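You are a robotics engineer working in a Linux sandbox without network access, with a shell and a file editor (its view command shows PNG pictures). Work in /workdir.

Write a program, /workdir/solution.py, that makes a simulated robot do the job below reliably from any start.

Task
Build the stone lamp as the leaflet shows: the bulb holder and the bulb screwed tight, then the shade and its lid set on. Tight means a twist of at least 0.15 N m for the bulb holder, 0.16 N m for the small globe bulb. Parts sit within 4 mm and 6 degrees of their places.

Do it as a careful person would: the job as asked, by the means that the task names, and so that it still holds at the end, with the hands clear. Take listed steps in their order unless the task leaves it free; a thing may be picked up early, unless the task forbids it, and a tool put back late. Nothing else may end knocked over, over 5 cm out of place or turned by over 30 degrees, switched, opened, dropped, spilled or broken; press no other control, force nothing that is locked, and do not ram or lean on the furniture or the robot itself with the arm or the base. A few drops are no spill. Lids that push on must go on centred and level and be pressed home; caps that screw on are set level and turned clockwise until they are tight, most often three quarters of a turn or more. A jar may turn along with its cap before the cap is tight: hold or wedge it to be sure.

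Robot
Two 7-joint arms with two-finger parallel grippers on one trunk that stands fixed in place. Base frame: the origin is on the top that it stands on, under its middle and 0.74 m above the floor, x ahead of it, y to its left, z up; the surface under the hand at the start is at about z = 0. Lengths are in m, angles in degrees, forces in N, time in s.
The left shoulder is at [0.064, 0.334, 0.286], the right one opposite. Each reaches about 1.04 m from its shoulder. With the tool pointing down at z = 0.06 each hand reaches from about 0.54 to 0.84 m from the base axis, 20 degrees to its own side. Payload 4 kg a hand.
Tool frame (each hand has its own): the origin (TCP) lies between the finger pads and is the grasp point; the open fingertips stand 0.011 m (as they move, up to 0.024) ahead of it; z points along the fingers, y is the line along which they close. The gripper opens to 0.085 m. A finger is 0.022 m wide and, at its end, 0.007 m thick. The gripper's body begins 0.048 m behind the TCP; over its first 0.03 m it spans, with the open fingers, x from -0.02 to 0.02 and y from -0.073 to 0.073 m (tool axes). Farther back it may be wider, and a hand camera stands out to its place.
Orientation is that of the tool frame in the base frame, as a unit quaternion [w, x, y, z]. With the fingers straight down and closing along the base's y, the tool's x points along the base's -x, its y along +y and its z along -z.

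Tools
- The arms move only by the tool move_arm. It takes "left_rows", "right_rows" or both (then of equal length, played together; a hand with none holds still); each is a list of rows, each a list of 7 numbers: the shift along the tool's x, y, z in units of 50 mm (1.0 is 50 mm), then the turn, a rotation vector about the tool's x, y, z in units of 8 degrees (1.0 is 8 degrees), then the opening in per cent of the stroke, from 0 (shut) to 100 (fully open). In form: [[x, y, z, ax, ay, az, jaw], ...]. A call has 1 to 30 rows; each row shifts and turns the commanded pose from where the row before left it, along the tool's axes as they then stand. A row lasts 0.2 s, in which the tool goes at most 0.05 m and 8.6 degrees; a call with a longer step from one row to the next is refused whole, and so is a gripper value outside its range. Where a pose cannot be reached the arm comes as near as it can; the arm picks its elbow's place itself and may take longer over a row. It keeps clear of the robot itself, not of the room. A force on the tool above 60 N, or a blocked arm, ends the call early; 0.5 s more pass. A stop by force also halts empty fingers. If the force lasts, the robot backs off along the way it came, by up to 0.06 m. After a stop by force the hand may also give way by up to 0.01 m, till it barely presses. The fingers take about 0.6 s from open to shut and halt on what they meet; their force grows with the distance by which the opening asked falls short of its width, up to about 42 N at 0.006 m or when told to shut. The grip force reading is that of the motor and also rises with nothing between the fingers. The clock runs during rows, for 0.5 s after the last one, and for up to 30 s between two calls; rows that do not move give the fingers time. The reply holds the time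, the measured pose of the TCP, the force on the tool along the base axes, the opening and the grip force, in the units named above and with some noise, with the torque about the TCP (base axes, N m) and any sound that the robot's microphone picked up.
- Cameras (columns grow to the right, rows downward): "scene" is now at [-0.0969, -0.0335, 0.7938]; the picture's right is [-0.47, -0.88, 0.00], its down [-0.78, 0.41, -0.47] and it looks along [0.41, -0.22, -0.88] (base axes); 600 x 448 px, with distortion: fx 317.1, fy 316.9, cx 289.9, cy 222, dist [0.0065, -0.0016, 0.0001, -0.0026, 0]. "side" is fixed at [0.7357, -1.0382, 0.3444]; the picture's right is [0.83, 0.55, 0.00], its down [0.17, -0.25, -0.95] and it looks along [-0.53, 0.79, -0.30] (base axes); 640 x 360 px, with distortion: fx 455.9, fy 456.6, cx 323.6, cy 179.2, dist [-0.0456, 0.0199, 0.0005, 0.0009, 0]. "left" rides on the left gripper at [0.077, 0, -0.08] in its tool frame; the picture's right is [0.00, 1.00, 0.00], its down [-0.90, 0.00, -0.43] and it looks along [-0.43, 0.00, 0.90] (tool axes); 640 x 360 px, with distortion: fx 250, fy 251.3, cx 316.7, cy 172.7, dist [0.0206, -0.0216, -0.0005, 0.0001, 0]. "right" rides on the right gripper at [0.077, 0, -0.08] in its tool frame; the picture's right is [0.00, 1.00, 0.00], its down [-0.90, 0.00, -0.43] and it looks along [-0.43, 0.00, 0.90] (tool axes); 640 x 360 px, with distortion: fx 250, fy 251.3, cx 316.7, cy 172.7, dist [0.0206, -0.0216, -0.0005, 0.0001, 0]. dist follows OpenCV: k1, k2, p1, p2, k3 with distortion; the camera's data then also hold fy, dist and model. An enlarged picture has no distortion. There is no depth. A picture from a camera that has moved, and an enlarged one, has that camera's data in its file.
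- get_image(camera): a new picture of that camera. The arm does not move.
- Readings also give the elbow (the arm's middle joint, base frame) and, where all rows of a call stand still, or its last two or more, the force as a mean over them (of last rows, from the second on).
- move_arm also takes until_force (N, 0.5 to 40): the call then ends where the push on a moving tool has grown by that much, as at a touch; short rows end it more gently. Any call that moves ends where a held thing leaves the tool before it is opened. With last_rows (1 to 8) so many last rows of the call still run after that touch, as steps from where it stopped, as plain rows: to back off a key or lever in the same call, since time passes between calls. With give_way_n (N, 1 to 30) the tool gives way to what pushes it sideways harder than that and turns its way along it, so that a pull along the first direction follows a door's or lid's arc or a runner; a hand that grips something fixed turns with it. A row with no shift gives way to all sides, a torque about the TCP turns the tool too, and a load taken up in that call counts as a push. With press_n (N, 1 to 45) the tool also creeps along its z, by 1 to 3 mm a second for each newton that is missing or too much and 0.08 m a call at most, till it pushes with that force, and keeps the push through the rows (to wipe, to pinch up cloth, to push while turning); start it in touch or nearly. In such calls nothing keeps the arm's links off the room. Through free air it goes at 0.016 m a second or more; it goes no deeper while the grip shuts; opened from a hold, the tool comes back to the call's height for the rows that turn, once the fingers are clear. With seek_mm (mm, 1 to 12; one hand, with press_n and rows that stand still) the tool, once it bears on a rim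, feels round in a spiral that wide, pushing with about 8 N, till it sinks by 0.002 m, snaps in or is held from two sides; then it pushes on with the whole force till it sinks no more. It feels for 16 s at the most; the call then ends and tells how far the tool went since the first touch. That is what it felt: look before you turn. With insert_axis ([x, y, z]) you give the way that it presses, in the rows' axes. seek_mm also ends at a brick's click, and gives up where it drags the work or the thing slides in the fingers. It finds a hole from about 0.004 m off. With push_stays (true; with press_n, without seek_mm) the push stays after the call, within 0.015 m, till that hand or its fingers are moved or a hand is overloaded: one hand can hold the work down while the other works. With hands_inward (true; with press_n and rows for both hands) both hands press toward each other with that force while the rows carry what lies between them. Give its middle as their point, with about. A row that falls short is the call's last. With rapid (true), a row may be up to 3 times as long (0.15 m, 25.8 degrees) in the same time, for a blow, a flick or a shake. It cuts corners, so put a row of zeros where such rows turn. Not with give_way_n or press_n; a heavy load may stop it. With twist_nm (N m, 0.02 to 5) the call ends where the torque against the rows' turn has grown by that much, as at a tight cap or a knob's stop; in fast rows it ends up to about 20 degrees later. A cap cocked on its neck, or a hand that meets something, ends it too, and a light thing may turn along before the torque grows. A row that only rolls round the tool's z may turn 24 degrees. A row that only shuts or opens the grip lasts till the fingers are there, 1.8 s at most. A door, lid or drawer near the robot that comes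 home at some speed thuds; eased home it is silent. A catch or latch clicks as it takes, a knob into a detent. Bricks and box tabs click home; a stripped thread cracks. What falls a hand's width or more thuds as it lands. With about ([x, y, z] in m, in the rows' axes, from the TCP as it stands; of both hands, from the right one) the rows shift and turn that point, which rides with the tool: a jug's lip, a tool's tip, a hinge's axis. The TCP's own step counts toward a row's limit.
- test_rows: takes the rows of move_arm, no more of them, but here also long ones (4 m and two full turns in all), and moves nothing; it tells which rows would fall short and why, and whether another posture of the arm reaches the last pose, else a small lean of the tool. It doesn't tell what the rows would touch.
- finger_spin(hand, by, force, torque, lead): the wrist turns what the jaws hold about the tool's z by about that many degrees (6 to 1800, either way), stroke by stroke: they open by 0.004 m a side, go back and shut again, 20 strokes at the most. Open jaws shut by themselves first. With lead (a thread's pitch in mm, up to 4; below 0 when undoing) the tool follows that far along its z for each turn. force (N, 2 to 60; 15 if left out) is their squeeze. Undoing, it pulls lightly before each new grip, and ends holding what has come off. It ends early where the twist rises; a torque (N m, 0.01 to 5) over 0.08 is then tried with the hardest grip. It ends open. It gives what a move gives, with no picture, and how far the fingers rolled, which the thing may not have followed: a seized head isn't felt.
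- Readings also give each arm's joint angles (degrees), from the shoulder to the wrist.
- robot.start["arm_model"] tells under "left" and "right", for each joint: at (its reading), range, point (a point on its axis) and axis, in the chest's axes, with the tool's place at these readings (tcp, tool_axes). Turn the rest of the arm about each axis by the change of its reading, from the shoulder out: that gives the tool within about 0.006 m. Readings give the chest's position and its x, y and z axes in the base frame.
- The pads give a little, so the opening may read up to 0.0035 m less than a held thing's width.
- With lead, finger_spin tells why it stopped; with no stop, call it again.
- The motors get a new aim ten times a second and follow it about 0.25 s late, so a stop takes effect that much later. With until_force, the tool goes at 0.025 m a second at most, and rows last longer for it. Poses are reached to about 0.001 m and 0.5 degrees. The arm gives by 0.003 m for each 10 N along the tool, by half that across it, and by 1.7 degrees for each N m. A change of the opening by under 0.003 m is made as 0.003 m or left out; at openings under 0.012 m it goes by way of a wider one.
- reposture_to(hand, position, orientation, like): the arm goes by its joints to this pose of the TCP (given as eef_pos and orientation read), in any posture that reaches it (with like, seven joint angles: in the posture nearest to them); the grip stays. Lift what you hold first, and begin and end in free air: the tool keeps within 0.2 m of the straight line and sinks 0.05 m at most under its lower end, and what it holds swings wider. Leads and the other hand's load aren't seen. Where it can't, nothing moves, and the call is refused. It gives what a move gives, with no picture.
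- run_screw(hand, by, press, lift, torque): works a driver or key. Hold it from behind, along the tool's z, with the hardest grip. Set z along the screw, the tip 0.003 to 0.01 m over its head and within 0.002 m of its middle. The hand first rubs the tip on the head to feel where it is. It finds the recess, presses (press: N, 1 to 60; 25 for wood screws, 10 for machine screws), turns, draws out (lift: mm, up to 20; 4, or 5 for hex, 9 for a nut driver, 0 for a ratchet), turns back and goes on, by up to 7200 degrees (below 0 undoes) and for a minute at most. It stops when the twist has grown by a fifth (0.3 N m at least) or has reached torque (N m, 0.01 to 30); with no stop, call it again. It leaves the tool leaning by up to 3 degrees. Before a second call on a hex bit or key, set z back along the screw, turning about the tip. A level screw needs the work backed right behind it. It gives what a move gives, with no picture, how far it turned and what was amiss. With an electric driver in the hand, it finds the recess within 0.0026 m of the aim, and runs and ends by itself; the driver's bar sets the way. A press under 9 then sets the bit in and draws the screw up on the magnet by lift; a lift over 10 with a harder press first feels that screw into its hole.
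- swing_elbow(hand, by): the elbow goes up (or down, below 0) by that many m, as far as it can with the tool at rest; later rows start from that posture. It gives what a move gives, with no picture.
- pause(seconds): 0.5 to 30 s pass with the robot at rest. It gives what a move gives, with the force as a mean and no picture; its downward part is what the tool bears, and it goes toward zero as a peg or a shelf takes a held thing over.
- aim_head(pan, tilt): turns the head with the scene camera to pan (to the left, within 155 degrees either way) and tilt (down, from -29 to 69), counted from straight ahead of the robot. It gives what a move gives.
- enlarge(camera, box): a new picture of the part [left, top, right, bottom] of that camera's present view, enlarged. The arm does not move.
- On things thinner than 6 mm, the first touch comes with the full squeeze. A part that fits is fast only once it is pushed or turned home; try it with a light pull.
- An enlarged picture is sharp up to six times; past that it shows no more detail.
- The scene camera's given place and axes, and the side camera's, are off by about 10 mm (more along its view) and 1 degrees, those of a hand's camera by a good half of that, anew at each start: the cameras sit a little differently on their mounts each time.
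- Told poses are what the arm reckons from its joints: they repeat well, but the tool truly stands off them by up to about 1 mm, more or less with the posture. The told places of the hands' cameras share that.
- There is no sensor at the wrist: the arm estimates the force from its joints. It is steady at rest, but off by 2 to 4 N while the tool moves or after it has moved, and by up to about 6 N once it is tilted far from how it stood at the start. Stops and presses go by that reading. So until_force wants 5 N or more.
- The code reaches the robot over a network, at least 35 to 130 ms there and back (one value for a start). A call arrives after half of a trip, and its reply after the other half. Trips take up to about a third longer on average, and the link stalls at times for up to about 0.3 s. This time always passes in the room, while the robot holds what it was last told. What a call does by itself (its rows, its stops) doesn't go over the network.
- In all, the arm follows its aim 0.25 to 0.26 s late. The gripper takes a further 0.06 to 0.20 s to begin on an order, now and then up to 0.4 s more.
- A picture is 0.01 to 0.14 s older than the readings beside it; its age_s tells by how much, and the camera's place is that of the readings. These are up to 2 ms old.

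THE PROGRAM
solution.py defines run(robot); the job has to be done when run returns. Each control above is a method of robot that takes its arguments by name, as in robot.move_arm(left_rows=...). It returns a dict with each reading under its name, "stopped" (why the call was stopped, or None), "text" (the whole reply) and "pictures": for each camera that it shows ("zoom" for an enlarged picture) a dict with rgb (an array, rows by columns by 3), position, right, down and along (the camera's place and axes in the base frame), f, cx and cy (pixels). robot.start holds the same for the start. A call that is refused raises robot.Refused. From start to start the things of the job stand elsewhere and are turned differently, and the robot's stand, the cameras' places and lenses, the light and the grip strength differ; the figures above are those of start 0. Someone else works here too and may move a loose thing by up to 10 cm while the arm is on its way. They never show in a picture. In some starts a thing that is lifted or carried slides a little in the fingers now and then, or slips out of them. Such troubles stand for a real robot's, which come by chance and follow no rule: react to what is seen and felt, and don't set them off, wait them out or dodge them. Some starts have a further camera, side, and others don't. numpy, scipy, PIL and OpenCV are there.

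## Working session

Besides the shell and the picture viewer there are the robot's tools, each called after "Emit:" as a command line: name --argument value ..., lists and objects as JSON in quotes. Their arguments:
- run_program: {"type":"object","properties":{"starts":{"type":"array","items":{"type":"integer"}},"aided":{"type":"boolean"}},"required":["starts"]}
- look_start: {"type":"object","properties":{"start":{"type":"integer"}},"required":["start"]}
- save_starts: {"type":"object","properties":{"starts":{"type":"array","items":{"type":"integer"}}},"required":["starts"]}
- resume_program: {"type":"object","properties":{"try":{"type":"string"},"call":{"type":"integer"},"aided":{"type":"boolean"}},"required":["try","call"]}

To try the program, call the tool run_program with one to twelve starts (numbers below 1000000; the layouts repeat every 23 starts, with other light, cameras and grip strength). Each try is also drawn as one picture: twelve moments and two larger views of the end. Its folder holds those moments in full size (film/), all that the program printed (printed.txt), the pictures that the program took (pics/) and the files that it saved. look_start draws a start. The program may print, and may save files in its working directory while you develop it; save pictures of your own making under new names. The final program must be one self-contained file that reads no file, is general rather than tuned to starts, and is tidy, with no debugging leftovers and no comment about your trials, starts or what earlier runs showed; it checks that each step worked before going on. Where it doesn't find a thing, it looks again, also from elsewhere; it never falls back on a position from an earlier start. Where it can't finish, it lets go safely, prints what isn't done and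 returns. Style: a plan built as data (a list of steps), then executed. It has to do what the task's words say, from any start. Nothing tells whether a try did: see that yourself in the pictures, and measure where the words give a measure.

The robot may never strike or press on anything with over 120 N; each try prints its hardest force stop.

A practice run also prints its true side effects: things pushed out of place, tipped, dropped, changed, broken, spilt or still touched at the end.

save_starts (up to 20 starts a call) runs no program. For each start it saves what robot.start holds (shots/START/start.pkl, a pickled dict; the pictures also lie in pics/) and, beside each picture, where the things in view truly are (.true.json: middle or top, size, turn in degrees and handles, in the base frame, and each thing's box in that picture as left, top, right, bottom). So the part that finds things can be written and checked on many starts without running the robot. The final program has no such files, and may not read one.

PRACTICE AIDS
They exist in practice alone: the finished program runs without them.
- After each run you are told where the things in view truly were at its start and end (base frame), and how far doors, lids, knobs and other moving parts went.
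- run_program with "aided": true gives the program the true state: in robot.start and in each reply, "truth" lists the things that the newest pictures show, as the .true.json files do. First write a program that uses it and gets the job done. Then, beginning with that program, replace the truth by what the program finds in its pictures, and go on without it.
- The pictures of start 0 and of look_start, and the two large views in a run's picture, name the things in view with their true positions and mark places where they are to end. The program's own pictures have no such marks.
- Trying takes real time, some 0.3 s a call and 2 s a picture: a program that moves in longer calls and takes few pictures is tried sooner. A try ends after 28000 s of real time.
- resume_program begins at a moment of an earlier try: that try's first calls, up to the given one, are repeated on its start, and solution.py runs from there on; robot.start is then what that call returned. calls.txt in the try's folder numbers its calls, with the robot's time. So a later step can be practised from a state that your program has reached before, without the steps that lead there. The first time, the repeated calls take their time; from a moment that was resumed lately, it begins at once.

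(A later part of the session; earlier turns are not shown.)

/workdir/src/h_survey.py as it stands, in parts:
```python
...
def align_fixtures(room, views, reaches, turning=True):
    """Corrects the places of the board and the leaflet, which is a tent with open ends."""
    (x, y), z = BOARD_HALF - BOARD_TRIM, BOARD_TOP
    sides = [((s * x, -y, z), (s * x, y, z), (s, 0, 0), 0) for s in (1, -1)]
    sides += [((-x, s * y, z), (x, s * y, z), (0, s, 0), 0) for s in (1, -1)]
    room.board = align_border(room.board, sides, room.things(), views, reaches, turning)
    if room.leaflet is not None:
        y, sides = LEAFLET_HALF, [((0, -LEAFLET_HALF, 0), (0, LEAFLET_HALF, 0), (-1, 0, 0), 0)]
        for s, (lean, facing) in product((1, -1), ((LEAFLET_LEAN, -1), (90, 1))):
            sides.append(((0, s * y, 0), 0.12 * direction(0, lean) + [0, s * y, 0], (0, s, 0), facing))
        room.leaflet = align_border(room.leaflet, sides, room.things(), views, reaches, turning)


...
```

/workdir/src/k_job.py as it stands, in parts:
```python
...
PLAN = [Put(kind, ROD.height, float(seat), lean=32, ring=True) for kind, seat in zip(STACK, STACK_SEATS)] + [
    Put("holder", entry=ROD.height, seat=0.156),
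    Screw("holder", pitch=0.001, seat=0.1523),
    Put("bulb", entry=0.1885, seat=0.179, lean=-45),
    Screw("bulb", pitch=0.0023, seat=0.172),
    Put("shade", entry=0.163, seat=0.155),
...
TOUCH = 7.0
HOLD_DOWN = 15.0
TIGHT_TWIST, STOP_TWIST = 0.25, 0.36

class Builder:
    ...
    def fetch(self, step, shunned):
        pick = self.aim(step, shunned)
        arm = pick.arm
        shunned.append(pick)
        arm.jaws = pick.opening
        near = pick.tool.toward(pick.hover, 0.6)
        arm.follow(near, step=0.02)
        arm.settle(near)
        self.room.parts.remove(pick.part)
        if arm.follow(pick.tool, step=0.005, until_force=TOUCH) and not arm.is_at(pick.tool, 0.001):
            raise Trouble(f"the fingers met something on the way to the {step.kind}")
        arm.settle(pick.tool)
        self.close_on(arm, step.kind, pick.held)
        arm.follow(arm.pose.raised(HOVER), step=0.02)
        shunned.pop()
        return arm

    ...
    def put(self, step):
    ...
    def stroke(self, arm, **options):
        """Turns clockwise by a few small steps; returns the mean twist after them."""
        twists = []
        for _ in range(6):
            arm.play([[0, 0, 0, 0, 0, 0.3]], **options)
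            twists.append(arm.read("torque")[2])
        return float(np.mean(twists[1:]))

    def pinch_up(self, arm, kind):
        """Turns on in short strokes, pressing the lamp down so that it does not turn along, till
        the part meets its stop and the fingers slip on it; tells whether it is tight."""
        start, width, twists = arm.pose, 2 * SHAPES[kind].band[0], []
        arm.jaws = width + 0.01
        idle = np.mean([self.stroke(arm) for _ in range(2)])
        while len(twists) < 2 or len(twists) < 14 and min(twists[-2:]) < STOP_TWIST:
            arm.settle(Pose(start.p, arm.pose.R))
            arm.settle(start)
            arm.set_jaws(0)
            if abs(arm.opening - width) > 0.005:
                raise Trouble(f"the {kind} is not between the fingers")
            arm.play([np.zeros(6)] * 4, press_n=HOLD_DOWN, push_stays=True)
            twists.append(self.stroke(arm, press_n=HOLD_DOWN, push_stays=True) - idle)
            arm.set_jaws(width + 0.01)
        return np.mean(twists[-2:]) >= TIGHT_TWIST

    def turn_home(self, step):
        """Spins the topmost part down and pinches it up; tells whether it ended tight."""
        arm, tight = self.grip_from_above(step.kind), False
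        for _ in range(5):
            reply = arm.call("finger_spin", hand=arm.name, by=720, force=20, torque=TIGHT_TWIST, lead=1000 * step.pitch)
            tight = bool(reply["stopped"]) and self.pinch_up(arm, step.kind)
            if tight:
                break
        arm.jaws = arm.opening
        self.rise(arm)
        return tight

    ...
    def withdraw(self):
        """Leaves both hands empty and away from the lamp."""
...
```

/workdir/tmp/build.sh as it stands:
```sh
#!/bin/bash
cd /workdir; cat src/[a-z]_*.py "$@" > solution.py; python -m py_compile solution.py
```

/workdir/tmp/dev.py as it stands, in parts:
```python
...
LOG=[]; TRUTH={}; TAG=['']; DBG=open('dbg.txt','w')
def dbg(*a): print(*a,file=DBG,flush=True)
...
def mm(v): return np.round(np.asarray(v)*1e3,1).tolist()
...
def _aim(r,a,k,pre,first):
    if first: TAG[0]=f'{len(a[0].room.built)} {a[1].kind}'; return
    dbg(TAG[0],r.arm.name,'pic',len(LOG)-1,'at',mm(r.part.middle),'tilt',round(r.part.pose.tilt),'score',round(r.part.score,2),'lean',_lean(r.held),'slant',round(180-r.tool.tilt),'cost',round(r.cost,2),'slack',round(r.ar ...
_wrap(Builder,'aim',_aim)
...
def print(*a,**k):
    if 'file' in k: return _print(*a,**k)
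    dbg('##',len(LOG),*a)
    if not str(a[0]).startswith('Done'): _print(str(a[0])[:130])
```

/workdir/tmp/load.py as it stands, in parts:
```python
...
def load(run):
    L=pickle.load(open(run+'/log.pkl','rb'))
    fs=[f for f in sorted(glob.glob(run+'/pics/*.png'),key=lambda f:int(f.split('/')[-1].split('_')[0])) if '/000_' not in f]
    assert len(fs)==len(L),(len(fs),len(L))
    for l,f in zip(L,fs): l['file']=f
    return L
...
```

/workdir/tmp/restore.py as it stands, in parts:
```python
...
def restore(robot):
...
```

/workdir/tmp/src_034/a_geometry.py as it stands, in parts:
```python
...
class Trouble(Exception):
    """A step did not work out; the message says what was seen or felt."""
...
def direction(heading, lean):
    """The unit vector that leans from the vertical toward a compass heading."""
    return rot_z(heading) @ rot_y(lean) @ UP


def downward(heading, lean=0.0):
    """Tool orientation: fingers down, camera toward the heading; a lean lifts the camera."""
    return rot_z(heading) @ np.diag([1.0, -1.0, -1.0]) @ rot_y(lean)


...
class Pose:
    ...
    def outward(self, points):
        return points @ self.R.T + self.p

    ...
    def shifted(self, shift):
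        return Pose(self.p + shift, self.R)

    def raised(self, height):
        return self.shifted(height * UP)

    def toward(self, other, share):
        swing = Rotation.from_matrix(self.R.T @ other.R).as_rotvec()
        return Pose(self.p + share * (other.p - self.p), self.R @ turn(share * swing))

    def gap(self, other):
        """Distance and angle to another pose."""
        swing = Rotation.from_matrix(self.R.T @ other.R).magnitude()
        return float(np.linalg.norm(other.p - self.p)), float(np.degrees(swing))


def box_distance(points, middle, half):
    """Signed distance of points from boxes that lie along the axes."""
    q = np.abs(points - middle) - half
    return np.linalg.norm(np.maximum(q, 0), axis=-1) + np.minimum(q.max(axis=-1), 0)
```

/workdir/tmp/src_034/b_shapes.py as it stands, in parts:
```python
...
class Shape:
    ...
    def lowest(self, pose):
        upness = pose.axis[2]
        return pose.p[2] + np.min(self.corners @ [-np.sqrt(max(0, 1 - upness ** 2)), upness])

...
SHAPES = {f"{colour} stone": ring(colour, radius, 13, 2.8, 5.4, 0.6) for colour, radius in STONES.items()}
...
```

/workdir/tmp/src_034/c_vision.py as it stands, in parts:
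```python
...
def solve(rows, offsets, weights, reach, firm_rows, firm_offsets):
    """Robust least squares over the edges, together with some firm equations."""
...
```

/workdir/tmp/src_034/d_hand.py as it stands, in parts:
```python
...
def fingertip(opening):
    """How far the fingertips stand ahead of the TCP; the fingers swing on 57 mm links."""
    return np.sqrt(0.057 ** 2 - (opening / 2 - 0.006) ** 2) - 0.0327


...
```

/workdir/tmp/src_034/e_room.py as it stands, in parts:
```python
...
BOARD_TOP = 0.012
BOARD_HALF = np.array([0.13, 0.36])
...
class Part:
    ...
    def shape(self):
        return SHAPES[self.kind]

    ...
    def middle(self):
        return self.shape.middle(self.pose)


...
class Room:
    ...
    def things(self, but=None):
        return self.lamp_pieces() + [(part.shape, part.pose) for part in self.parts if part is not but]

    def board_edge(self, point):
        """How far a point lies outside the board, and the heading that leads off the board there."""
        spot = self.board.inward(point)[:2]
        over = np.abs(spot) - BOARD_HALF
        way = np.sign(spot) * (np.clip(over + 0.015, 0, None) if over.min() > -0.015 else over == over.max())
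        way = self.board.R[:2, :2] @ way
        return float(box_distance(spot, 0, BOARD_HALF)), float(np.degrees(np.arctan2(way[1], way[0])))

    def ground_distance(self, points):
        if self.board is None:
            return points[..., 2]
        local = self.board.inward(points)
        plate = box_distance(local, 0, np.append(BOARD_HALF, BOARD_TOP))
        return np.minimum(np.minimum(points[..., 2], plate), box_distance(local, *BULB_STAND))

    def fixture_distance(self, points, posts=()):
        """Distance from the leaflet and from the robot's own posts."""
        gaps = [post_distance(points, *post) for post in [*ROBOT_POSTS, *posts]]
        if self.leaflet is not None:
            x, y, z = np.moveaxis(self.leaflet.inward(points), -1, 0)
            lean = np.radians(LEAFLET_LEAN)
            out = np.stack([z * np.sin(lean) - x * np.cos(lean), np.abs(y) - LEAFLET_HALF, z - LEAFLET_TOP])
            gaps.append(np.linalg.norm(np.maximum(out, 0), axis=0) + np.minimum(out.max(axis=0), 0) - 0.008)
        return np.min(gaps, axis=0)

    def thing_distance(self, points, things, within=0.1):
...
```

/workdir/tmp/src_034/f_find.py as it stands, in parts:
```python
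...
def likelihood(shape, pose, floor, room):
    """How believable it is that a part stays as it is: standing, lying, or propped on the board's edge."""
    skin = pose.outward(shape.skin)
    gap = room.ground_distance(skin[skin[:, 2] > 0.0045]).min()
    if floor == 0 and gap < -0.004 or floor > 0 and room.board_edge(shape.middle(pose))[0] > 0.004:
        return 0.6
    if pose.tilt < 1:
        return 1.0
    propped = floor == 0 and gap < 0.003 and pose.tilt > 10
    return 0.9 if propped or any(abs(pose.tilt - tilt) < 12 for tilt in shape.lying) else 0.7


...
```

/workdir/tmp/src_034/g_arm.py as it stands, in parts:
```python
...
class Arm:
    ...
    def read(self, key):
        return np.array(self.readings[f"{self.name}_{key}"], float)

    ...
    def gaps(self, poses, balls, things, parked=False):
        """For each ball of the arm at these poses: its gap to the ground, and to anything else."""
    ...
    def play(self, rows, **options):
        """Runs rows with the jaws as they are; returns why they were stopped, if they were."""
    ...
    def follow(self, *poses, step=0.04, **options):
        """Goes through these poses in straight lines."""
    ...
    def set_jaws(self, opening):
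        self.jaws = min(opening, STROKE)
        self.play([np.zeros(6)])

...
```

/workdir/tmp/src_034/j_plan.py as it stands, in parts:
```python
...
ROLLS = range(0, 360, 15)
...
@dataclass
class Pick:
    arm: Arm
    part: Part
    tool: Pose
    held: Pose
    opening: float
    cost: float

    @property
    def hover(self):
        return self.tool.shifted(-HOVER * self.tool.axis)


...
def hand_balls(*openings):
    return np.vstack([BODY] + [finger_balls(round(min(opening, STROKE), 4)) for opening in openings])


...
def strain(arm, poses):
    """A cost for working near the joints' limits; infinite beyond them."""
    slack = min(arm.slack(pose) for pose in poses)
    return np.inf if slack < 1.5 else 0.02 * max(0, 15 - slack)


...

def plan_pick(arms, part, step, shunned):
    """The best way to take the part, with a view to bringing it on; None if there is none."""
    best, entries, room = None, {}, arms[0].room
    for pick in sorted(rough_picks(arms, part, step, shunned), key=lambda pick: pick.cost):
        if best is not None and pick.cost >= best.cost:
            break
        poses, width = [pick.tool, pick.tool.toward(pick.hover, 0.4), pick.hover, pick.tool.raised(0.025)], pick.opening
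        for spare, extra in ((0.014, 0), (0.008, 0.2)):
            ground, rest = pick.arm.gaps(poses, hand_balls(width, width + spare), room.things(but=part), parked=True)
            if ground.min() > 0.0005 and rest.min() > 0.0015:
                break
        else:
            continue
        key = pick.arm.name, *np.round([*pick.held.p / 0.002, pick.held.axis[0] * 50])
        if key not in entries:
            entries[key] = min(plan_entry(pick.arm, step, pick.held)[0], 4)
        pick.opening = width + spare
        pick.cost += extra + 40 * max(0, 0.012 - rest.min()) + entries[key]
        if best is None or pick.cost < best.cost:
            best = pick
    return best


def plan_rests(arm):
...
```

View /workdir/tmp/a.png

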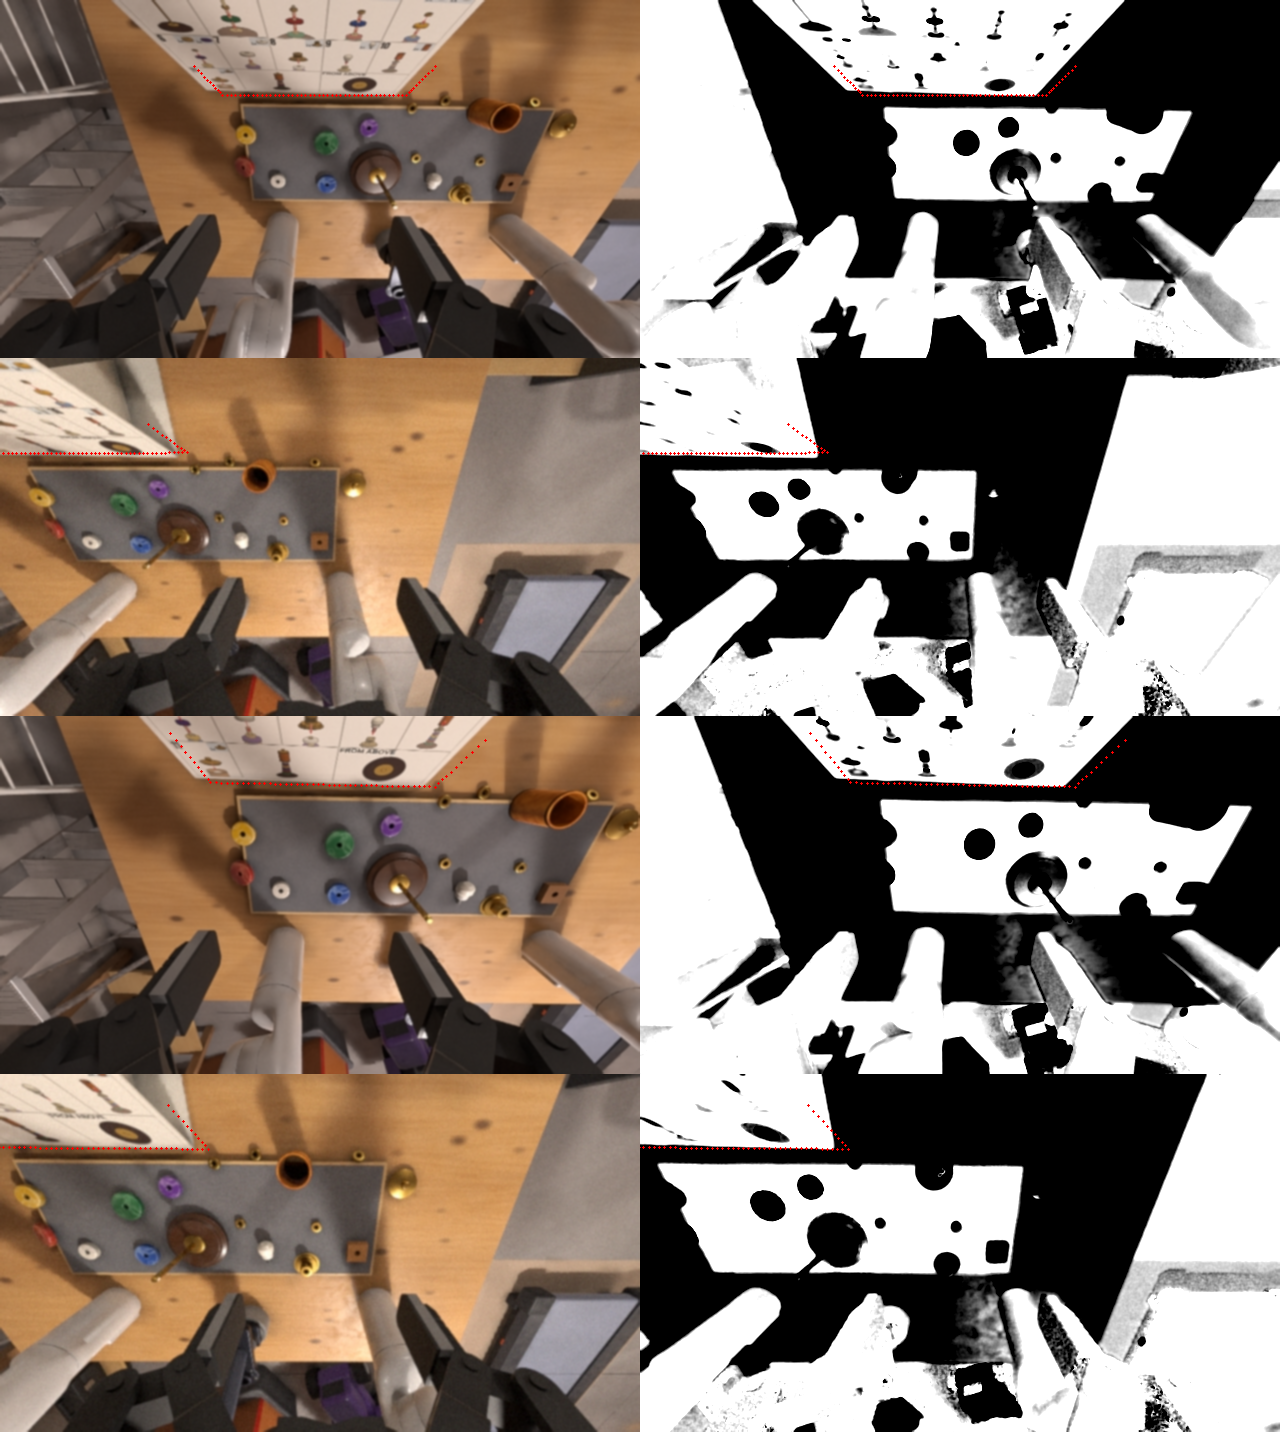

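```bash
cd /workdir && sed -i 's/room.leaflet = align_border(room.leaflet, sides, room.things(), views, reaches, turning)/room.leaflet = align_border(room.leaflet, sides, room.things(), views, (2 * reaches[0], *reaches), turning)/' src/h_survey.py && python3 tmp/t42.py; cat tmp/t36.py; cat tmp/dry.py
```

```text
032_start16 lamp [ 0. -2.] [3, 6] [2, -1] yaw 0.4 board [ 282.9 -247.1] | [-1.3 -2.5] [5.2 0.6]
032_start17 lamp [-0.  2.] [-4, -13] [-4, 6] yaw -1.8 board [279.2  53. ] | [-3.5 -2.3] [5.3 2.9]
032_start3 lamp [-2. -2.] [6, -1] [0, -1] yaw 0.1 board [283.1  48.9] | [-3.3 -4.1] [3.  6.2]
032_start6 lamp [-1. -0.] [0, -6] [-2, 1] yaw -0.6 board [280.9  -1. ] | [-4.8 -5.9] [4.1 2. ]
032_start7 lamp [2. 1.] [-2, -2] [0, 0] yaw 0.1 board [ 280.9 -247.9] | [-0.1 -3.5] [3.5 1.4]
032_start8 lamp [1. 2.] [0, -5] [-1, -1] yaw 0.2 board [ 279.8 -249.2] | [ 0.1 -3.5] [3.  0.8]
034_start12 lamp [-1. -1.] [1, 8] [0, 1] yaw -0.1 board [380.4 148.5] | [ 0.3 -5.7] [4.3 2.3]
034_start15 lamp [-1. -3.] [0, 11] [-1, -1] yaw -0.1 board [281.8  50.6] | [-3.3 -4.8] [3.6 3.2]
034_start17 lamp [-0.  2.] [-4, -23] [0, 2] yaw -0.9 board [280.3  52.9] | [-2.6 -2.4] [3.1 4.7]
034_start19 lamp [-1. -1.] [8, 0] [1, 1] yaw -0.6 board [281.6 149.7] | [-0.9 -3.4] [3.8 2.6]
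034_start22 lamp [ 0. -1.] [-1, 6] [0, 4] yaw -0.1 board [381.  153.7] | [-2.9 -2.2] [3.9 3.4]
034_start5 lamp [-1.  0.] [1, -5] [-1, -1] yaw 0.0 board [ 380.7 -248.8] | [ 0.7 -4. ] [2.9 4.8]
034_start7 lamp [2. 1.] [-2, -3] [-1, 0] yaw 0.2 board [ 280.7 -248.3] | [-0.5 -3.2] [1.8 1.2]
034_start9 lamp [-0.  1.] [6, 11] [0, 2] yaw -0.1 board [280.9 250.6] | [ 0.5 -4.3] [4.7 4.1]
exec(open('tmp/sh.py').read().split("if __name__")[0])
L=load('runs/034_start12'); I=[i for i,l in enumerate(L) if l['tag'].startswith('9 ')]; print([(i,L[i]['by'][0],L[i]['cam']) for i in I[:8]])
l=L[I[0]]; room=roomof(l); arm=armof(l,room); arms=[arm,arm.other]
sp=Part('spacer',Pose(np.array([.537,.132,0]))); room.parts=[p for p in room.parts if p.kind!='spacer']+[sp]
print(room.board.p,room.leaflet.p,room.leaflet.R[0]); step=PLAN[9]
P=sorted(rough_picks(arms,sp,step,[]),key=lambda p:p.cost); print(len(P))
for pick in P[::max(1,len(P)//25)]:
    poses=[pick.tool, pick.tool.toward(pick.hover, 0.4), pick.hover, pick.tool.raised(0.025)]
    g,r=pick.arm.gaps(poses,hand_balls(pick.opening,pick.opening+.008),room.things(but=sp),parked=True)
    print(pick.arm.name,round(pick.cost,2),'lean',round(np.degrees(np.arctan2(pick.held.axis[0],-pick.held.axis[2]))),'head',round(np.degrees(np.arctan2(pick.tool.R[1,0],pick.tool.R[0,0]))),round(g.min()*1e3,1),round(r.min()*1e3,1))
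# kinematic dry run on the saved layouts: dry.py seed starts...
exec(open('tmp/t1.py').read())
import json,glob,pickle,builtins,multiprocessing as mp
np.set_printoptions(suppress=True,linewidth=200)
class Fake:
    class Refused(Exception): pass
    def __init__(s,start): s.start=start; s.b=None; s.rows=0; s.low=1
    def put(s,arm,P):
        q=arm.solve(P); old=(arm.signs*arm.read('joint angles'))[6]; q[6]+=360*np.round((old-q[6])/360)
        return {arm.name+'_eef_pos':P.p,arm.name+'_orientation':np.roll(Rotation.from_matrix(P.R).as_quat(),1),arm.name+'_joint angles':q*arm.signs}
    def move_arm(s,left_rows=None,right_rows=None,**o):
        arm=s.b.arms[0 if left_rows else 1]; P=arm.pose; r={}
        for row in left_rows or right_rows:
            N=P@Pose(np.array(row[:3])*.05,turn(np.radians(np.array(row[3:6])*8))); s.rows+=1
            if arm.slack(N)<-9: s.notes.append(f'limit{arm.slack(N):.0f}'); break
            P=N; arm.readings.update(s.put(arm,P))
        return {'stopped':None,arm.name+'_opening':max(row[6]*.00085,s.width)}
    def reposture_to(s,hand,position,orientation,like=None):
        arm=s.b.arms[hand=='right']; arm.readings[hand+'_joint angles']=np.zeros(7); return s.put(arm,Pose(np.array(position),downward(0)))
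def layout(n,seed):
    seen={}
    for f in sorted(glob.glob(f'shots/{n}/pics/*.true.json')):
        for t in json.load(open(f))['things']: seen[(t['name'],tuple(t['centre']))]=t
    return list(seen.values()),pickle.load(open(f'shots/{n}/start.pkl','rb'))
def one(a):
    n,seed=a; rng=np.random.default_rng(seed*100+n); T,start=layout(n,seed); robot=Fake(start); b=robot.b=Builder(robot); room=b.room; robot.notes=out=[]; robot.width=0
    lf=[t for t in T if 'leaflet' in t['name']]; base=[t for t in T if 'base' in t['name']]
    G=np.array([t['centre'] for t in T if kind(t['name']) in SHAPES]); 
    lx,ly,_=lf[0]['centre'] if lf else (.53,.1,0); bx=.38 if lx>.58 else .28
    flat=[(np.array(t['centre']),t['foot_top_z'][0]>.006) for t in T if kind(t['name']) in SHAPES and t['tilt'] in(0,180)]
    def cons(bx,by): return sum((np.abs(c[:2]-[bx,by])<BOARD_HALF).all()==on for c,on in flat)-.1*abs(by-np.mean([G[:,1].max(),G[:,1].min()]))-5*(np.hypot(*(G[:,:2]-[bx-.035,by+.035]).T).min()<.07)
    bx,by=max(product([bx] if lf else (.28,.38),[-.25,-.15,-.05,0,.05,.15,.25]),key=lambda a:cons(*a))
    if not lf: lx,ly=bx+.25,by+.23
    room.board=Pose(np.array([bx,by,0])); room.lamp=Pose(np.array([bx-.035,by+.035,.012])); room.leaflet=Pose(np.array([lx-.077,ly,0]))
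    for t in T:
        k=kind(t['name'])
        if k not in SHAPES: continue
        c=np.array(t['centre']); sh=SHAPES[k]; tilt=t['tilt'] if t['tilt']<=90 or not sh.flips else 180-t['tilt']
        for _ in range(200):
            ax=direction(room.board_edge(c)[1] if tilt<60 else rng.uniform(0,360),tilt); P=Pose(c-ax*sh.height/2,upright_on(ax))
            if tilt<60 or room.ground_distance(P.outward(sh.skin)).min()>-.002: break
        P=P.raised(max(0,-room.ground_distance(P.outward(sh.skin)).min())); room.parts.append(Part(k,P,.5))
    g=globals(); g['scan']=lambda arm:None; g['align_fixtures']=lambda *a,**k:None
    g['examine']=lambda arm,kind,point:min(room.loose(kind),key=lambda p:np.linalg.norm(p.middle-point))
    g['print']=lambda m:out.append(m.replace('Trying again to put the ','')[:75])
    Builder.check_grip=lambda s,arm:True; Builder.sight_lamp=lambda s,arm:.5; Arm.close_up=lambda *a:None; Builder.search=lambda s,k,count=1:len(room.loose(k))>=count
    def close_on(s,arm,kind,held): robot.width=2*SHAPES[kind].band[0]; arm.set_jaws(0); arm.held=Part(kind,held); out.append(f"{kind[:2]}{arm.name[0].upper()}{np.degrees(np.arctan2(held.axis[0],-held.axis[2])):.0f}")
    Builder.close_on=close_on
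    def lower(s,arm,step,roll,release): arm.follow(tool_pose(room.on_lamp(room.lamp_top()),roll,arm.held.pose),tool_pose(room.on_lamp(release),roll,arm.held.pose)); return True
    Builder.lower=lower
    def inspect(s):
        arm=s.busy; shape,place=room.lamp_pieces()[-1]; lean=-20 if room.built[-1][0] in STACK else -50
        poses=[p for d in (.21,.27) for p in viewpoints(arm,shape.middle(place),d,lean)]; w=arm.joints()[6]
        if not go_to_any(arm,sorted(poses,key=lambda p:abs(arm.solve(p)[6]-w)//20)): out.append('NOVIEW')
        return SEATED
    Builder.inspect=inspect
    Builder.turn_home=lambda s,step:s.rise(s.grip_from_above(step.kind)) or True
    old=Arm.detour
    def detour(s,*a):
        t=time.time(); r=old(s,*a); out.append(f"<{len(r) if r else 'FAIL'},{time.time()-t:.0f}s>"); return r
    Arm.detour=detour; t0=time.time()
    b.spread(bx+.09,by,.22,.38)
    for st in PLAN:
        try:
            if isinstance(st,Put) and not room.loose(st.kind): room.build(st.kind,st.seat); continue
            (b.put if isinstance(st,Put) else b.screw)(st)
        except Trouble as e: out.append(f'STOP {st}: {e}'); break
    b.withdraw(); Arm.detour=old
    if QUIET: out=[o for k,o in enumerate(out) if len(o)>7 or o[0]=='<' or 'NOV' in o or 'lim' in o or k+1<len(out) and len(out[k+1])>7]
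    return f'{n} b{bx},{by} {time.time()-t0:.0f}s r{robot.rows} '+' '.join(out)
QUIET=sys.argv[1][-1]=='q'
if __name__=='__main__':
    with mp.Pool(2) as P:
        for o in P.imap(one,[(int(n),int(sys.argv[1].strip('q'))) for n in (sys.argv[2:] or range(23))]): builtins.print(o[:700],flush=True)
```

```bash
cd /workdir && sed -i 's/np.minimum(out.max(axis=0), 0) - 0.008)/np.minimum(out.max(axis=0), 0) - 0.002)/' src/e_room.py && sed -i 's/^print(room.board.p/room.leaflet=Pose(np.array([.5325,.37,0])); print(room.board.p/' tmp/t36.py && sed -i 's/lx-.077/lx-.095/' tmp/dry.py && python3 tmp/t36.py
```

```text
[(111, 'scan', 'right'), (112, 'scan', 'left'), (113, 'examine', 'left'), (114, 'scan', 'left'), (115, 'examine', 'left'), (116, 'scan', 'left'), (117, 'examine', 'left'), (118, 'scan', 'left')]
[0.38079084 0.15012215 0.        ] [0.5325 0.37   0.    ] [1. 0. 0.]
147
left 0.86 lean 0 head 30 1.5 -29.7
right 0.88 lean 0 head 0 1.5 -3.0
right 0.9 lean 0 head -165 1.5 -2.1
left 0.92 lean 0 head -150 1.5 1.5
right 0.99 lean 15 head -30 1.3 -16.9
right 1.02 lean 15 head 30 1.3 -4.8
left 1.04 lean 0 head 180 1.5 -3.0
left 1.06 lean 15 head 15 1.3 -5.0
left 1.08 lean 32 head 15 1.8 -0.2
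left 1.11 lean 32 head -135 1.3 -42.4
right 1.17 lean 32 head 15 1.8 -0.2
left 1.25 lean 15 head -30 1.3 -16.9
left 1.3 lean 15 head -135 1.3 -22.3
left 1.39 lean -15 head 30 1.5 -51.0
left 1.41 lean -15 head -150 1.3 -1.4
left 1.47 lean -15 head -165 1.3 -3.5
right 1.51 lean 45 head 15 1.3 1.3
right 1.55 lean 45 head 120 1.3 3.4
left 1.6 lean 45 head 30 1.3 2.7
right 1.77 lean 15 head 120 1.0 -14.0
left 1.81 lean -32 head 30 1.8 -78.2
left 1.87 lean -32 head -150 1.8 -0.8
left 1.9 lean -32 head -60 0.6 -6.6
right 1.99 lean 60 head 120 1.6 5.2
left 2.05 lean -32 head -45 1.3 -23.0
left 2.15 lean -32 head 60 1.4 -60.9
right 2.29 lean -45 head 180 -3.0 -9.7
right 2.39 lean -45 head -45 1.3 -12.9
right 2.73 lean -60 head 180 -26.8 -19.3
left 2.75 lean -60 head -135 -26.8 -5.9
```

```bash
cd /workdir && python3 - <<'E'
def sub(p,a,b,n=1):
    s=open(p).read(); assert s.count(a)>=1,(p,a); s=s.replace(a,b) if n==0 else s.replace(a,b,n); open(p,'w').write(s)
sub('src/e_room.py','plate = box_distance(local, 0, np.append(BOARD_HALF, BOARD_TOP))','plate = box_distance(local, 0, np.append(BOARD_HALF + 0.0015, BOARD_TOP))')
sub('src/f_find.py','if floor == 0 and gap < -0.004 or','if floor == 0 and gap < -0.005 or')
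sub('src/j_plan.py','''    opening: float
    cost: float

''','''    opening: float
    cost: float
    space: float = 0.0
    slide: np.ndarray = None

''')
sub('src/j_plan.py','''class Pick:
''','''class Pick:
    """A way to take a part or, given a slide, to draw it that far under the fingertips."""
''')
sub('src/j_plan.py','''    """A cost for working near the joints' limits; infinite beyond them."""
    slack = min(arm.slack(pose) for pose in poses)
    return np.inf if slack < 1.5 else 0.02 * max(0, 15 - slack)
''','''    """A cost for working near the joints' limits, at full stretch or far across the trunk;
    infinite beyond the limits."""
    slack, (swing, _, _, bend, *_) = min(arm.slack(pose) for pose in poses), arm.solve(poses[0])
    cost = 0.02 * max(0, 15 - slack) + 0.01 * max(0, 55 - bend) + 0.004 * max(0, -arm.side * swing - 60)
    return np.inf if slack < 1.5 else cost
''')
sub('src/j_plan.py','''def plan_pick(arms, part, step, shunned):
    """The best way to take the part, with a view to bringing it on; None if there is none."""
''','''def plan_slide(arms, part):
    """A way to draw a hemmed-in ring into the open; None if there is none."""
    room, options = arms[0].room, []
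    others, side = room.things(but=part), 1 if part.shape.lowest(part.pose) < BOARD_TOP / 2 else -1

    def space(slide):
        spot = (part.middle + slide)[None]
        ledge = side * room.board_edge(spot[0])[0] + 0.01
        return min(room.thing_distance(spot, others)[0], room.fixture_distance(spot)[0], ledge, 0.06)

    slides = [far * direction(heading, 90) for far, heading in product((0.03, 0.055), ROLLS)]
    slides = [slide for slide in slides if space(slide) > space(0) + 0.006
              and min(space(share * slide) for share in (0.25, 0.5, 0.75)) > min(space(0), part.shape.radius + 0.012) - 0.002]
    top = np.append(part.middle[:2], part.pose.outward(part.shape.skin)[:, 2].max())
    for slide, arm, heading, lean in product(sorted(slides, key=space)[-3:], arms, ROLLS, (0, 25, -25)):
        R = downward(heading, lean)
        pick = Pick(arm, part, Pose(top - R @ [-0.011 * np.sign(lean), 0, fingertip(0)], R), None, 0.0, 0.0, slide=slide)
        poses = [pick.tool, pick.hover, pick.tool.shifted(slide / 2), pick.tool.shifted(slide)]
        if strain(arm, poses) < np.inf:
            ground, rest = arm.gaps(poses, hand_balls(0.0)[::2], others, parked=True)
            pick.cost = 2.5 + strain(arm, poses) + 0.0005 * arm.pose.gap(pick.tool)[1] + 0.004 * abs(lean)
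            pick.cost -= 10 * space(slide) + 60 * min(rest.min(), 0.012)
            options += [pick] * (ground.min() > 0.001 and rest.min() > 0)
    return min(options, key=lambda pick: pick.cost, default=None)


def plan_pick(arms, part, step, shunned):
    """The best way to take the part, with a view to bringing it on; None if there is none.
    A ring with too little space round it, and more is wanted after each miss, is slid out first."""
''')
sub('src/j_plan.py','''        poses, width = [pick.tool, pick.tool.toward(pick.hover, 0.4), pick.hover, pick.tool.raised(0.025)], pick.opening
''','''        poses = [pick.tool.toward(pick.hover, share) for share in (0, 0.08, 0.16, 0.25, 0.45, 1)]
        poses, width = poses + [pick.tool.raised(0.01), pick.tool.raised(0.025)], pick.opening
''')
sub('src/j_plan.py','''        pick.opening = width + spare
''','''        pick.opening, pick.space = width + spare, rest.min()
''')
sub('src/j_plan.py','''            best = pick
    return best
''','''            best = pick
    hemmed_in = best is None or best.space < 0.003 * (1 + len(shunned))
    return (plan_slide(arms, part) if step.ring and hemmed_in else None) or best
''')
sub('src/k_job.py','''        self.room.parts.remove(pick.part)
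        if arm.follow''','''        self.room.parts.remove(pick.part)
        if pick.slide is not None:
            arm.follow(pick.tool.raised(-0.005), step=0.004, until_force=TOUCH)
            arm.follow(arm.pose.shifted(pick.slide), step=0.004, press_n=TOUCH)
            raise Trouble(f"the {step.kind} was hemmed in and had to be slid out first")
        if arm.follow''')
sub('src/k_job.py','TIGHT_TWIST, STOP_TWIST = 0.25, 0.36','TIGHT_TWIST, SPIN_TWIST, STOP_TWIST = 0.18, 0.25, 0.36')
sub('src/k_job.py','torque=TIGHT_TWIST, lead','torque=SPIN_TWIST, lead')
a=open('src/k_job.py').read(); i=a.index("        start, width, twists = arm.pose"); j=a.index("    def turn_home")
a=a[:i]+'''        start, width, twists = arm.pose, 2 * SHAPES[kind].band[0], []
        arm.jaws = width + 0.01
        idle = np.mean([self.stroke(arm) for _ in range(4)])
        for _ in range(16):
            for pose in (Pose(start.p, arm.pose.R), start, start):
                arm.follow(pose)
            arm.set_jaws(0)
            if abs(arm.opening - width) > 0.005:
                raise Trouble(f"the {kind} is not between the fingers")
            arm.play([np.zeros(6)] * 4, press_n=HOLD_DOWN, push_stays=True)
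            slipping = np.clip(0.011 * arm.read("gripper_force"), SPIN_TWIST, STOP_TWIST)
            twists.append(self.stroke(arm, press_n=HOLD_DOWN, push_stays=True) - idle)
            arm.set_jaws(width + 0.01)
            if len(twists) >= 3 and min(twists[-3:]) >= slipping:
                return True
        return np.mean(twists[-6:]) >= TIGHT_TWIST

'''+a[j:]
open('src/k_job.py','w').write(a)
s=open('tmp/dev.py').read()
s=s.replace("""    dbg(TAG[0],r.arm.name,'pic'""","""    if r.slide is not None: dbg(TAG[0],r.arm.name,'SLIDE',mm(r.slide),'pic',len(LOG)-1,'at',mm(r.part.middle),'slant',round(180-r.tool.tilt)); return
    dbg(TAG[0],r.arm.name,'pic'""").replace("'slack',round(r.arm.slack(r.tool)),","'space',mm(r.space),'slack',round(r.arm.slack(r.tool)),")
open('tmp/dev.py','w').write(s)
E
cat >> tmp/t36.py <<'E'
print('----')
t=time.time(); p=plan_slide(arms,sp); print(time.time()-t,p.arm.name,p.slide,p.cost,p.tool.tilt,np.degrees(np.arctan2(p.tool.R[1,0],p.tool.R[0,0])))
t=time.time(); p=plan_pick(arms,sp,step,[]); print(time.time()-t,p.arm.name,p.slide,p.cost,p.space,p.tool.tilt,np.degrees(np.arctan2(p.tool.R[1,0],p.tool.R[0,0])))
E
python3 tmp/t36.py | tail -3; cat tmp/res.py
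```

```text
right 2.62 lean -45 head -45 1.3 -12.9
right 2.77 lean -60 head 165 -26.8 -55.8
----
# res.py run picindex  -> tmp/restore.py ; prints the call number of that picture
import sys,pickle,base64; sys.path.insert(0,'tmp')
from load import load
run='runs/'+sys.argv[1]; L=load(run); i=int(sys.argv[2]); l=L[i]; S=pickle.load(open(run+'/state.pkl','rb'))
d=dict(room=l['room'],arms=S['arms'],held=l['held'],cam=l['cam'])
open('tmp/restore.py','w').write(f'''
import base64
def restore(robot):
    d=pickle.loads(base64.b64decode({base64.b64encode(pickle.dumps(d))!r})); U=lambda x:None if x is None else Pose(*x)
    st=robot.start; st['pictures']={{n:dict(f=250.,cx=316.7,cy=172.7) for n in('left','right')}}; st['pictures'].update({repr({k:{q:v[q] for q in('f','cx','cy')} for k,v in ((c,__import__('json').load(open(f'{run}/pics/000_{c}.json'))) for c in ('left','right'))})})
    b=Builder(robot); room=b.room; S=d['room']
    room.board,room.leaflet,room.lamp=U(S['board']),U(S['leaflet']),U(S['lamp']); room.built=S['built']; room.to_build=S['to_build']; room.parts=[Part(k,U(p),s) for k,p,s in S['parts']]
    for a in b.arms:
        a.mount=U(d['arms'][a.name]['mount']); a.grey=d['arms'][a.name]['grey']; a.jaws=min(STROKE,a.opening)
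        if a.name==d['cam']:
            b.busy=a
            if d['held']: a.held=Part(d['held'][0],U(d['held'][1])); a.jaws=0
    return b
''')
print('call',[x.split()[0] for x in open(run+'/calls.txt') if x.split()[-1]=='enlarge'][i],l['tag'],l['by'])Traceback (most recent call last):
  File "/workdir/tmp/t36.py", line 12, in <module>
    t=time.time(); p=plan_slide(arms,sp); print(time.time()-t,p.arm.name,p.slide,p.cost,p.tool.tilt,np.degrees(np.arctan2(p.tool.R[1,0],p.tool.R[0,0])))
                     ~~~~~~~~~~^^^^^^^^^
  File "<string>", line 179, in plan_slide
TypeError: can't multiply sequence by non-int of type 'numpy.bool'
```

```bash
cd /workdir && python3 - <<'E'
exec(open('tmp/sub.py').read()) if __import__('os').path.exists('tmp/sub.py') else None
open('tmp/sub.py','w').write("def sub(p,a,b,n=1):\n    s=open(p).read(); assert s.count(a)>=1,(p,a); s=s.replace(a,b) if n==0 else s.replace(a,b,n); open(p,'w').write(s)\n")
exec(open('tmp/sub.py').read())
sub('src/j_plan.py','''            options += [pick] * (ground.min() > 0.001 and rest.min() > 0)
''','''            if ground.min() > 0.001 and rest.min() > 0:
                options.append(pick)
''')
E
python3 tmp/t36.py | tail -3; ls tmp/*.py | tr '\n' ' '; grep -l "restore(" tmp/*.py
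```

```text
----
1.9195940494537354 right [ 2.75000000e-02 -4.76313972e-02  3.36777870e-18] 1.281967936383093 179.99988540334746 -105.0
6.280243396759033 left None 1.9504817584785505 0.0032837928713465372 134.9999999998854 29.999999999999996
tmp/base.py tmp/chroma.py tmp/dev.py tmp/dry.py tmp/k.py tmp/leaf.py tmp/load.py tmp/lst.py tmp/mont.py tmp/probe_lib.py tmp/prof.py tmp/res.py tmp/restore.py tmp/sh.py tmp/sub.py tmp/t1.py tmp/t10.py tmp/t11.py tmp/t12.py tmp/t13.py tmp/t14.py tmp/t15.py tmp/t16.py tmp/t17.py tmp/t18.py tmp/t19.py tmp/t2.py tmp/t20.py tmp/t21.py tmp/t22.py tmp/t23.py tmp/t24.py tmp/t25.py tmp/t26.py tmp/t27.py tmp/t28.py tmp/t29.py tmp/t3.py tmp/t30.py tmp/t31.py tmp/t32.py tmp/t33.py tmp/t34.py tmp/t35.py tmp/t36.py tmp/t37.py tmp/t38.py tmp/t39.py tmp/t4.py tmp/t40.py tmp/t41.py tmp/t42.py tmp/t43.py tmp/t44.py tmp/t5.py tmp/t6.py tmp/t7.py tmp/t8.py tmp/t9.py tmp/var.py tmp/x1.py tmp/x2.py tmp/x3.py tmp/x4.py tmp/x5.py tmp/x6.py tmp/x7.py tmp/x8.py tmp/xl.py tmp/xlib.py tmp/res.py
tmp/restore.py
tmp/x7.py
tmp/x8.py
```

```bash
cd /workdir && cat tmp/x8.py; python3 tmp/res.py 034_start12 111; cat > tmp/x9.py <<'E'

def run(robot):
    b=restore(robot); b.room.leaflet=Pose(np.array([.5325,.37,0]))
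    old=plan_pick
    def forced(arms,part,step,shunned):
        return old(arms,part,step,shunned) if any(p.slide is not None for p in shunned) else plan_slide(arms,part)
    globals()['plan_pick']=forced
    try: b.put(PLAN[9])
    except Trouble as e: print('stop',e)
    b.withdraw()
E
tmp/build.sh tmp/dev.py tmp/restore.py tmp/x9.py
```

```text
def run(robot):
    b=restore(robot); room=b.room; arm=b.arms[0]; arm.jaws=0
    def J(): return (arm.signs*arm.read('joint angles')).round().tolist()
    def rp(tag,high,like=True):
        k=dict(like=(arm.signs*arm.solve(high)).tolist()) if like else {}
        try: arm.call("reposture_to", hand=arm.name, position=high.p.tolist(),orientation=np.roll(Rotation.from_matrix(high.R).as_quat(), 1).tolist(),**k); _print(tag,'ok',J(),arm.solve(high).round(),arm.readings['t']); return True
        except robot.Refused as e: _print(tag,'refused',str(e)[:150],arm.solve(high).round())
    try:
        _print(J(),arm.pose.p)
        P=arm.pose
        rp('same',P) or rp('neutral',Pose(np.array([.42,.33,.38]),downward(0))) or rp('berth',arm.berth()) or rp('berth nolike',arm.berth(),False)
        arm.park(); _print('parked',J())
        rp('neutral',Pose(np.array([.42,.33,.38]),downward(0)))
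    finally: dump(b)
call 325 9 spacer ['scan', 'put', 'run']
```

```bash
cd /workdir && sed -i "s/^def run(robot):\n    b=restore//" tmp/x9.py && python3 - <<'E'
import pickle,sys
sys.path.insert(0,'/workdir/tmp')
from load import load
L=load('/workdir/runs/034_start12')
for i in (109,110,111,112,113,114): print(i,L[i]['tag'],L[i]['by'],L[i]['cam'],len(L[i]['room']['built']),[(k,p[0].round(3).tolist()) for k,p,s in L[i]['room']['parts'] if k=='spacer'])
E
```

```text
109 8 purple stone ['sight_lamp', 'line_up', 'bring_on'] right 8 [('spacer', [0.537, 0.131, 0.0])]
110 8 purple stone ['inspect', 'put', 'run'] right 9 [('spacer', [0.537, 0.131, 0.0])]
111 9 spacer ['scan', 'put', 'run'] right 9 []
112 9 spacer ['scan', 'search', 'choose'] left 9 []
113 9 spacer ['examine', 'scan', 'search'] left 9 []
114 9 spacer ['scan', 'put', 'run'] left 9 []
```

Emit:
resume_program --try "034_start12" --call 325 --aided true

```text
start 12: the program ran to its end; ended at 585 s after 44 calls; force stops 0; side effects: none; picture: runs/035_start12/film.png
truly, at the start (base frame, m): green stone disc middle [0.415, 0.392, 0.019], turned -79.0 degrees; brass spacer middle [0.387, 0.059, 0.017], turned 56.0 degrees; red stone disc middle [0.243, 0.511, 0.016], turned 71.0 degrees; brass spacer middle [0.354, -0.152, 0.017], turned 89.0 degrees; blue stone disc middle [0.373, 0.305, 0.019], turned -2.0 degrees; brass spacer middle [0.479, -0.109, 0.017], turned -79.0 degrees; yellow stone disc middle [0.46, 0.49, 0.019], turned 29.0 degrees; brass spacer middle [0.537, 0.132, 0.005], turned 147.0 degrees; purple stone disc middle [0.465, 0.274, 0.019], turned 5.0 degrees; brass spacer middle [0.41, -0.164, 0.017], turned -76.0 degrees; white stone disc middle [0.244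, 0.376, 0.016], turned 117.0 degrees; amber lamp shade middle [0.51, -0.207, 0.046], turned -78.0 degrees; brass shade lid middle [0.427, -0.034, 0.026], turned 155.0 degrees; bulb holder middle [0.299, 0.067, 0.03], turned -84.0 degrees; small globe bulb middle [0.437, -0.255, 0.013], turned -39.0 degrees; lamp leaflet middle [0.627, 0.37, 0.133], turned -90.0 degrees
truly, at the end (base frame, m): green stone disc middle [0.344, 0.185, 0.048], turned -113.0 degrees; brass spacer middle [0.344, 0.185, 0.081], turned 70.0 degrees; red stone disc middle [0.344, 0.185, 0.07], turned -65.0 degrees; brass spacer middle [0.345, 0.185, 0.124], turned 119.0 degrees; blue stone disc middle [0.345, 0.185, 0.092], turned -17.0 degrees; brass spacer middle [0.345, 0.186, 0.059], turned -19.0 degrees; yellow stone disc middle [0.345, 0.185, 0.113], turned 14.0 degrees; brass spacer middle [0.345, 0.185, 0.146], turned 145.0 degrees; purple stone disc middle [0.345, 0.185, 0.135], turned 36.0 degrees; brass spacer middle [0.345, 0.184, 0.103], turned -31.0 degrees; white stone disc middle [0.243, 0.376, 0.016], turned 118.0 degrees; amber lamp shade middle [0.51, -0.207, 0.046], turned -78.0 degrees; brass shade lid middle [0.427, -0.034, 0.026], turned 155.0 degrees; bulb holder middle [0.299, 0.067, 0.03], turned -84.0 degrees; small globe bulb middle [0.437, -0.255, 0.013], turned -39.0 degrees
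Trying again to put the spacer on: the spacer was hemmed in and had to be slid out first.
cpu 9 t 585.0 pics 11 calls 33 built 10
```

```bash
cd /workdir && cat runs/035_start12/dbg.txt; python3 tmp/sh.py 035_start12 3 0 1 2 3 4 5
```

```text
9 spacer left SLIDE [27.5, -47.6, 0.0] pic 3 at [536.8, 131.3, 4.5] slant 0
   ! left move_arm ['until_force'] 539.6 stopped in row 11 (left hand): the force on the tool changed by as muc  [536.7, 131.2, 33.2] 
## 4 Trying again to put the spacer on: the spacer was hemmed in and had to be slid out first.
9 spacer left pic 7 at [565.3, 85.0, 4.5] tilt 0 score 0.55 lean 0.0 slant 0 cost 0.85 space 17.8 slack 36 err [0.3, -1.0, -0.5] tilt 0/180
   grip pic 8  open 22.0 moved [-0.3, -0.7, -0.1] lean 0.4 err [0.6, -0.2, -0.6] tilt 1/180
   lamp pic 9 moved [-0.6, -2.0] score 0.58 err [0.1, -1.7]
   ! left move_arm ['until_force'] 568.8 stopped in row 4 (left hand): the force on the tool changed by as much  [344.7, 183.8, 195.3] 
   ! left move_arm ['press_n', 'seek_mm', 'insert_axis'] 573.5 stopped in row 10 (left hand): it sank and bears again, or is held fro  [344.7, 184.8, 166.8] 
   release z 131.0 F [-1.2  0.9 -1.5]
   inspect pic 10 seated ['m0.38 off0.8 dz-0.3 tilt0.7']Traceback (most recent call last):
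  File "/workdir/tmp/sh.py", line 10, in <module>
    L=load('runs/'+sys.argv[1]); ims=[]
  File "/workdir/tmp/load.py", line 6, in load
    assert len(fs)==len(L),(len(fs),len(L))
           ^^^^^^^^^^^^^^^
AssertionError: (12, 11)
```

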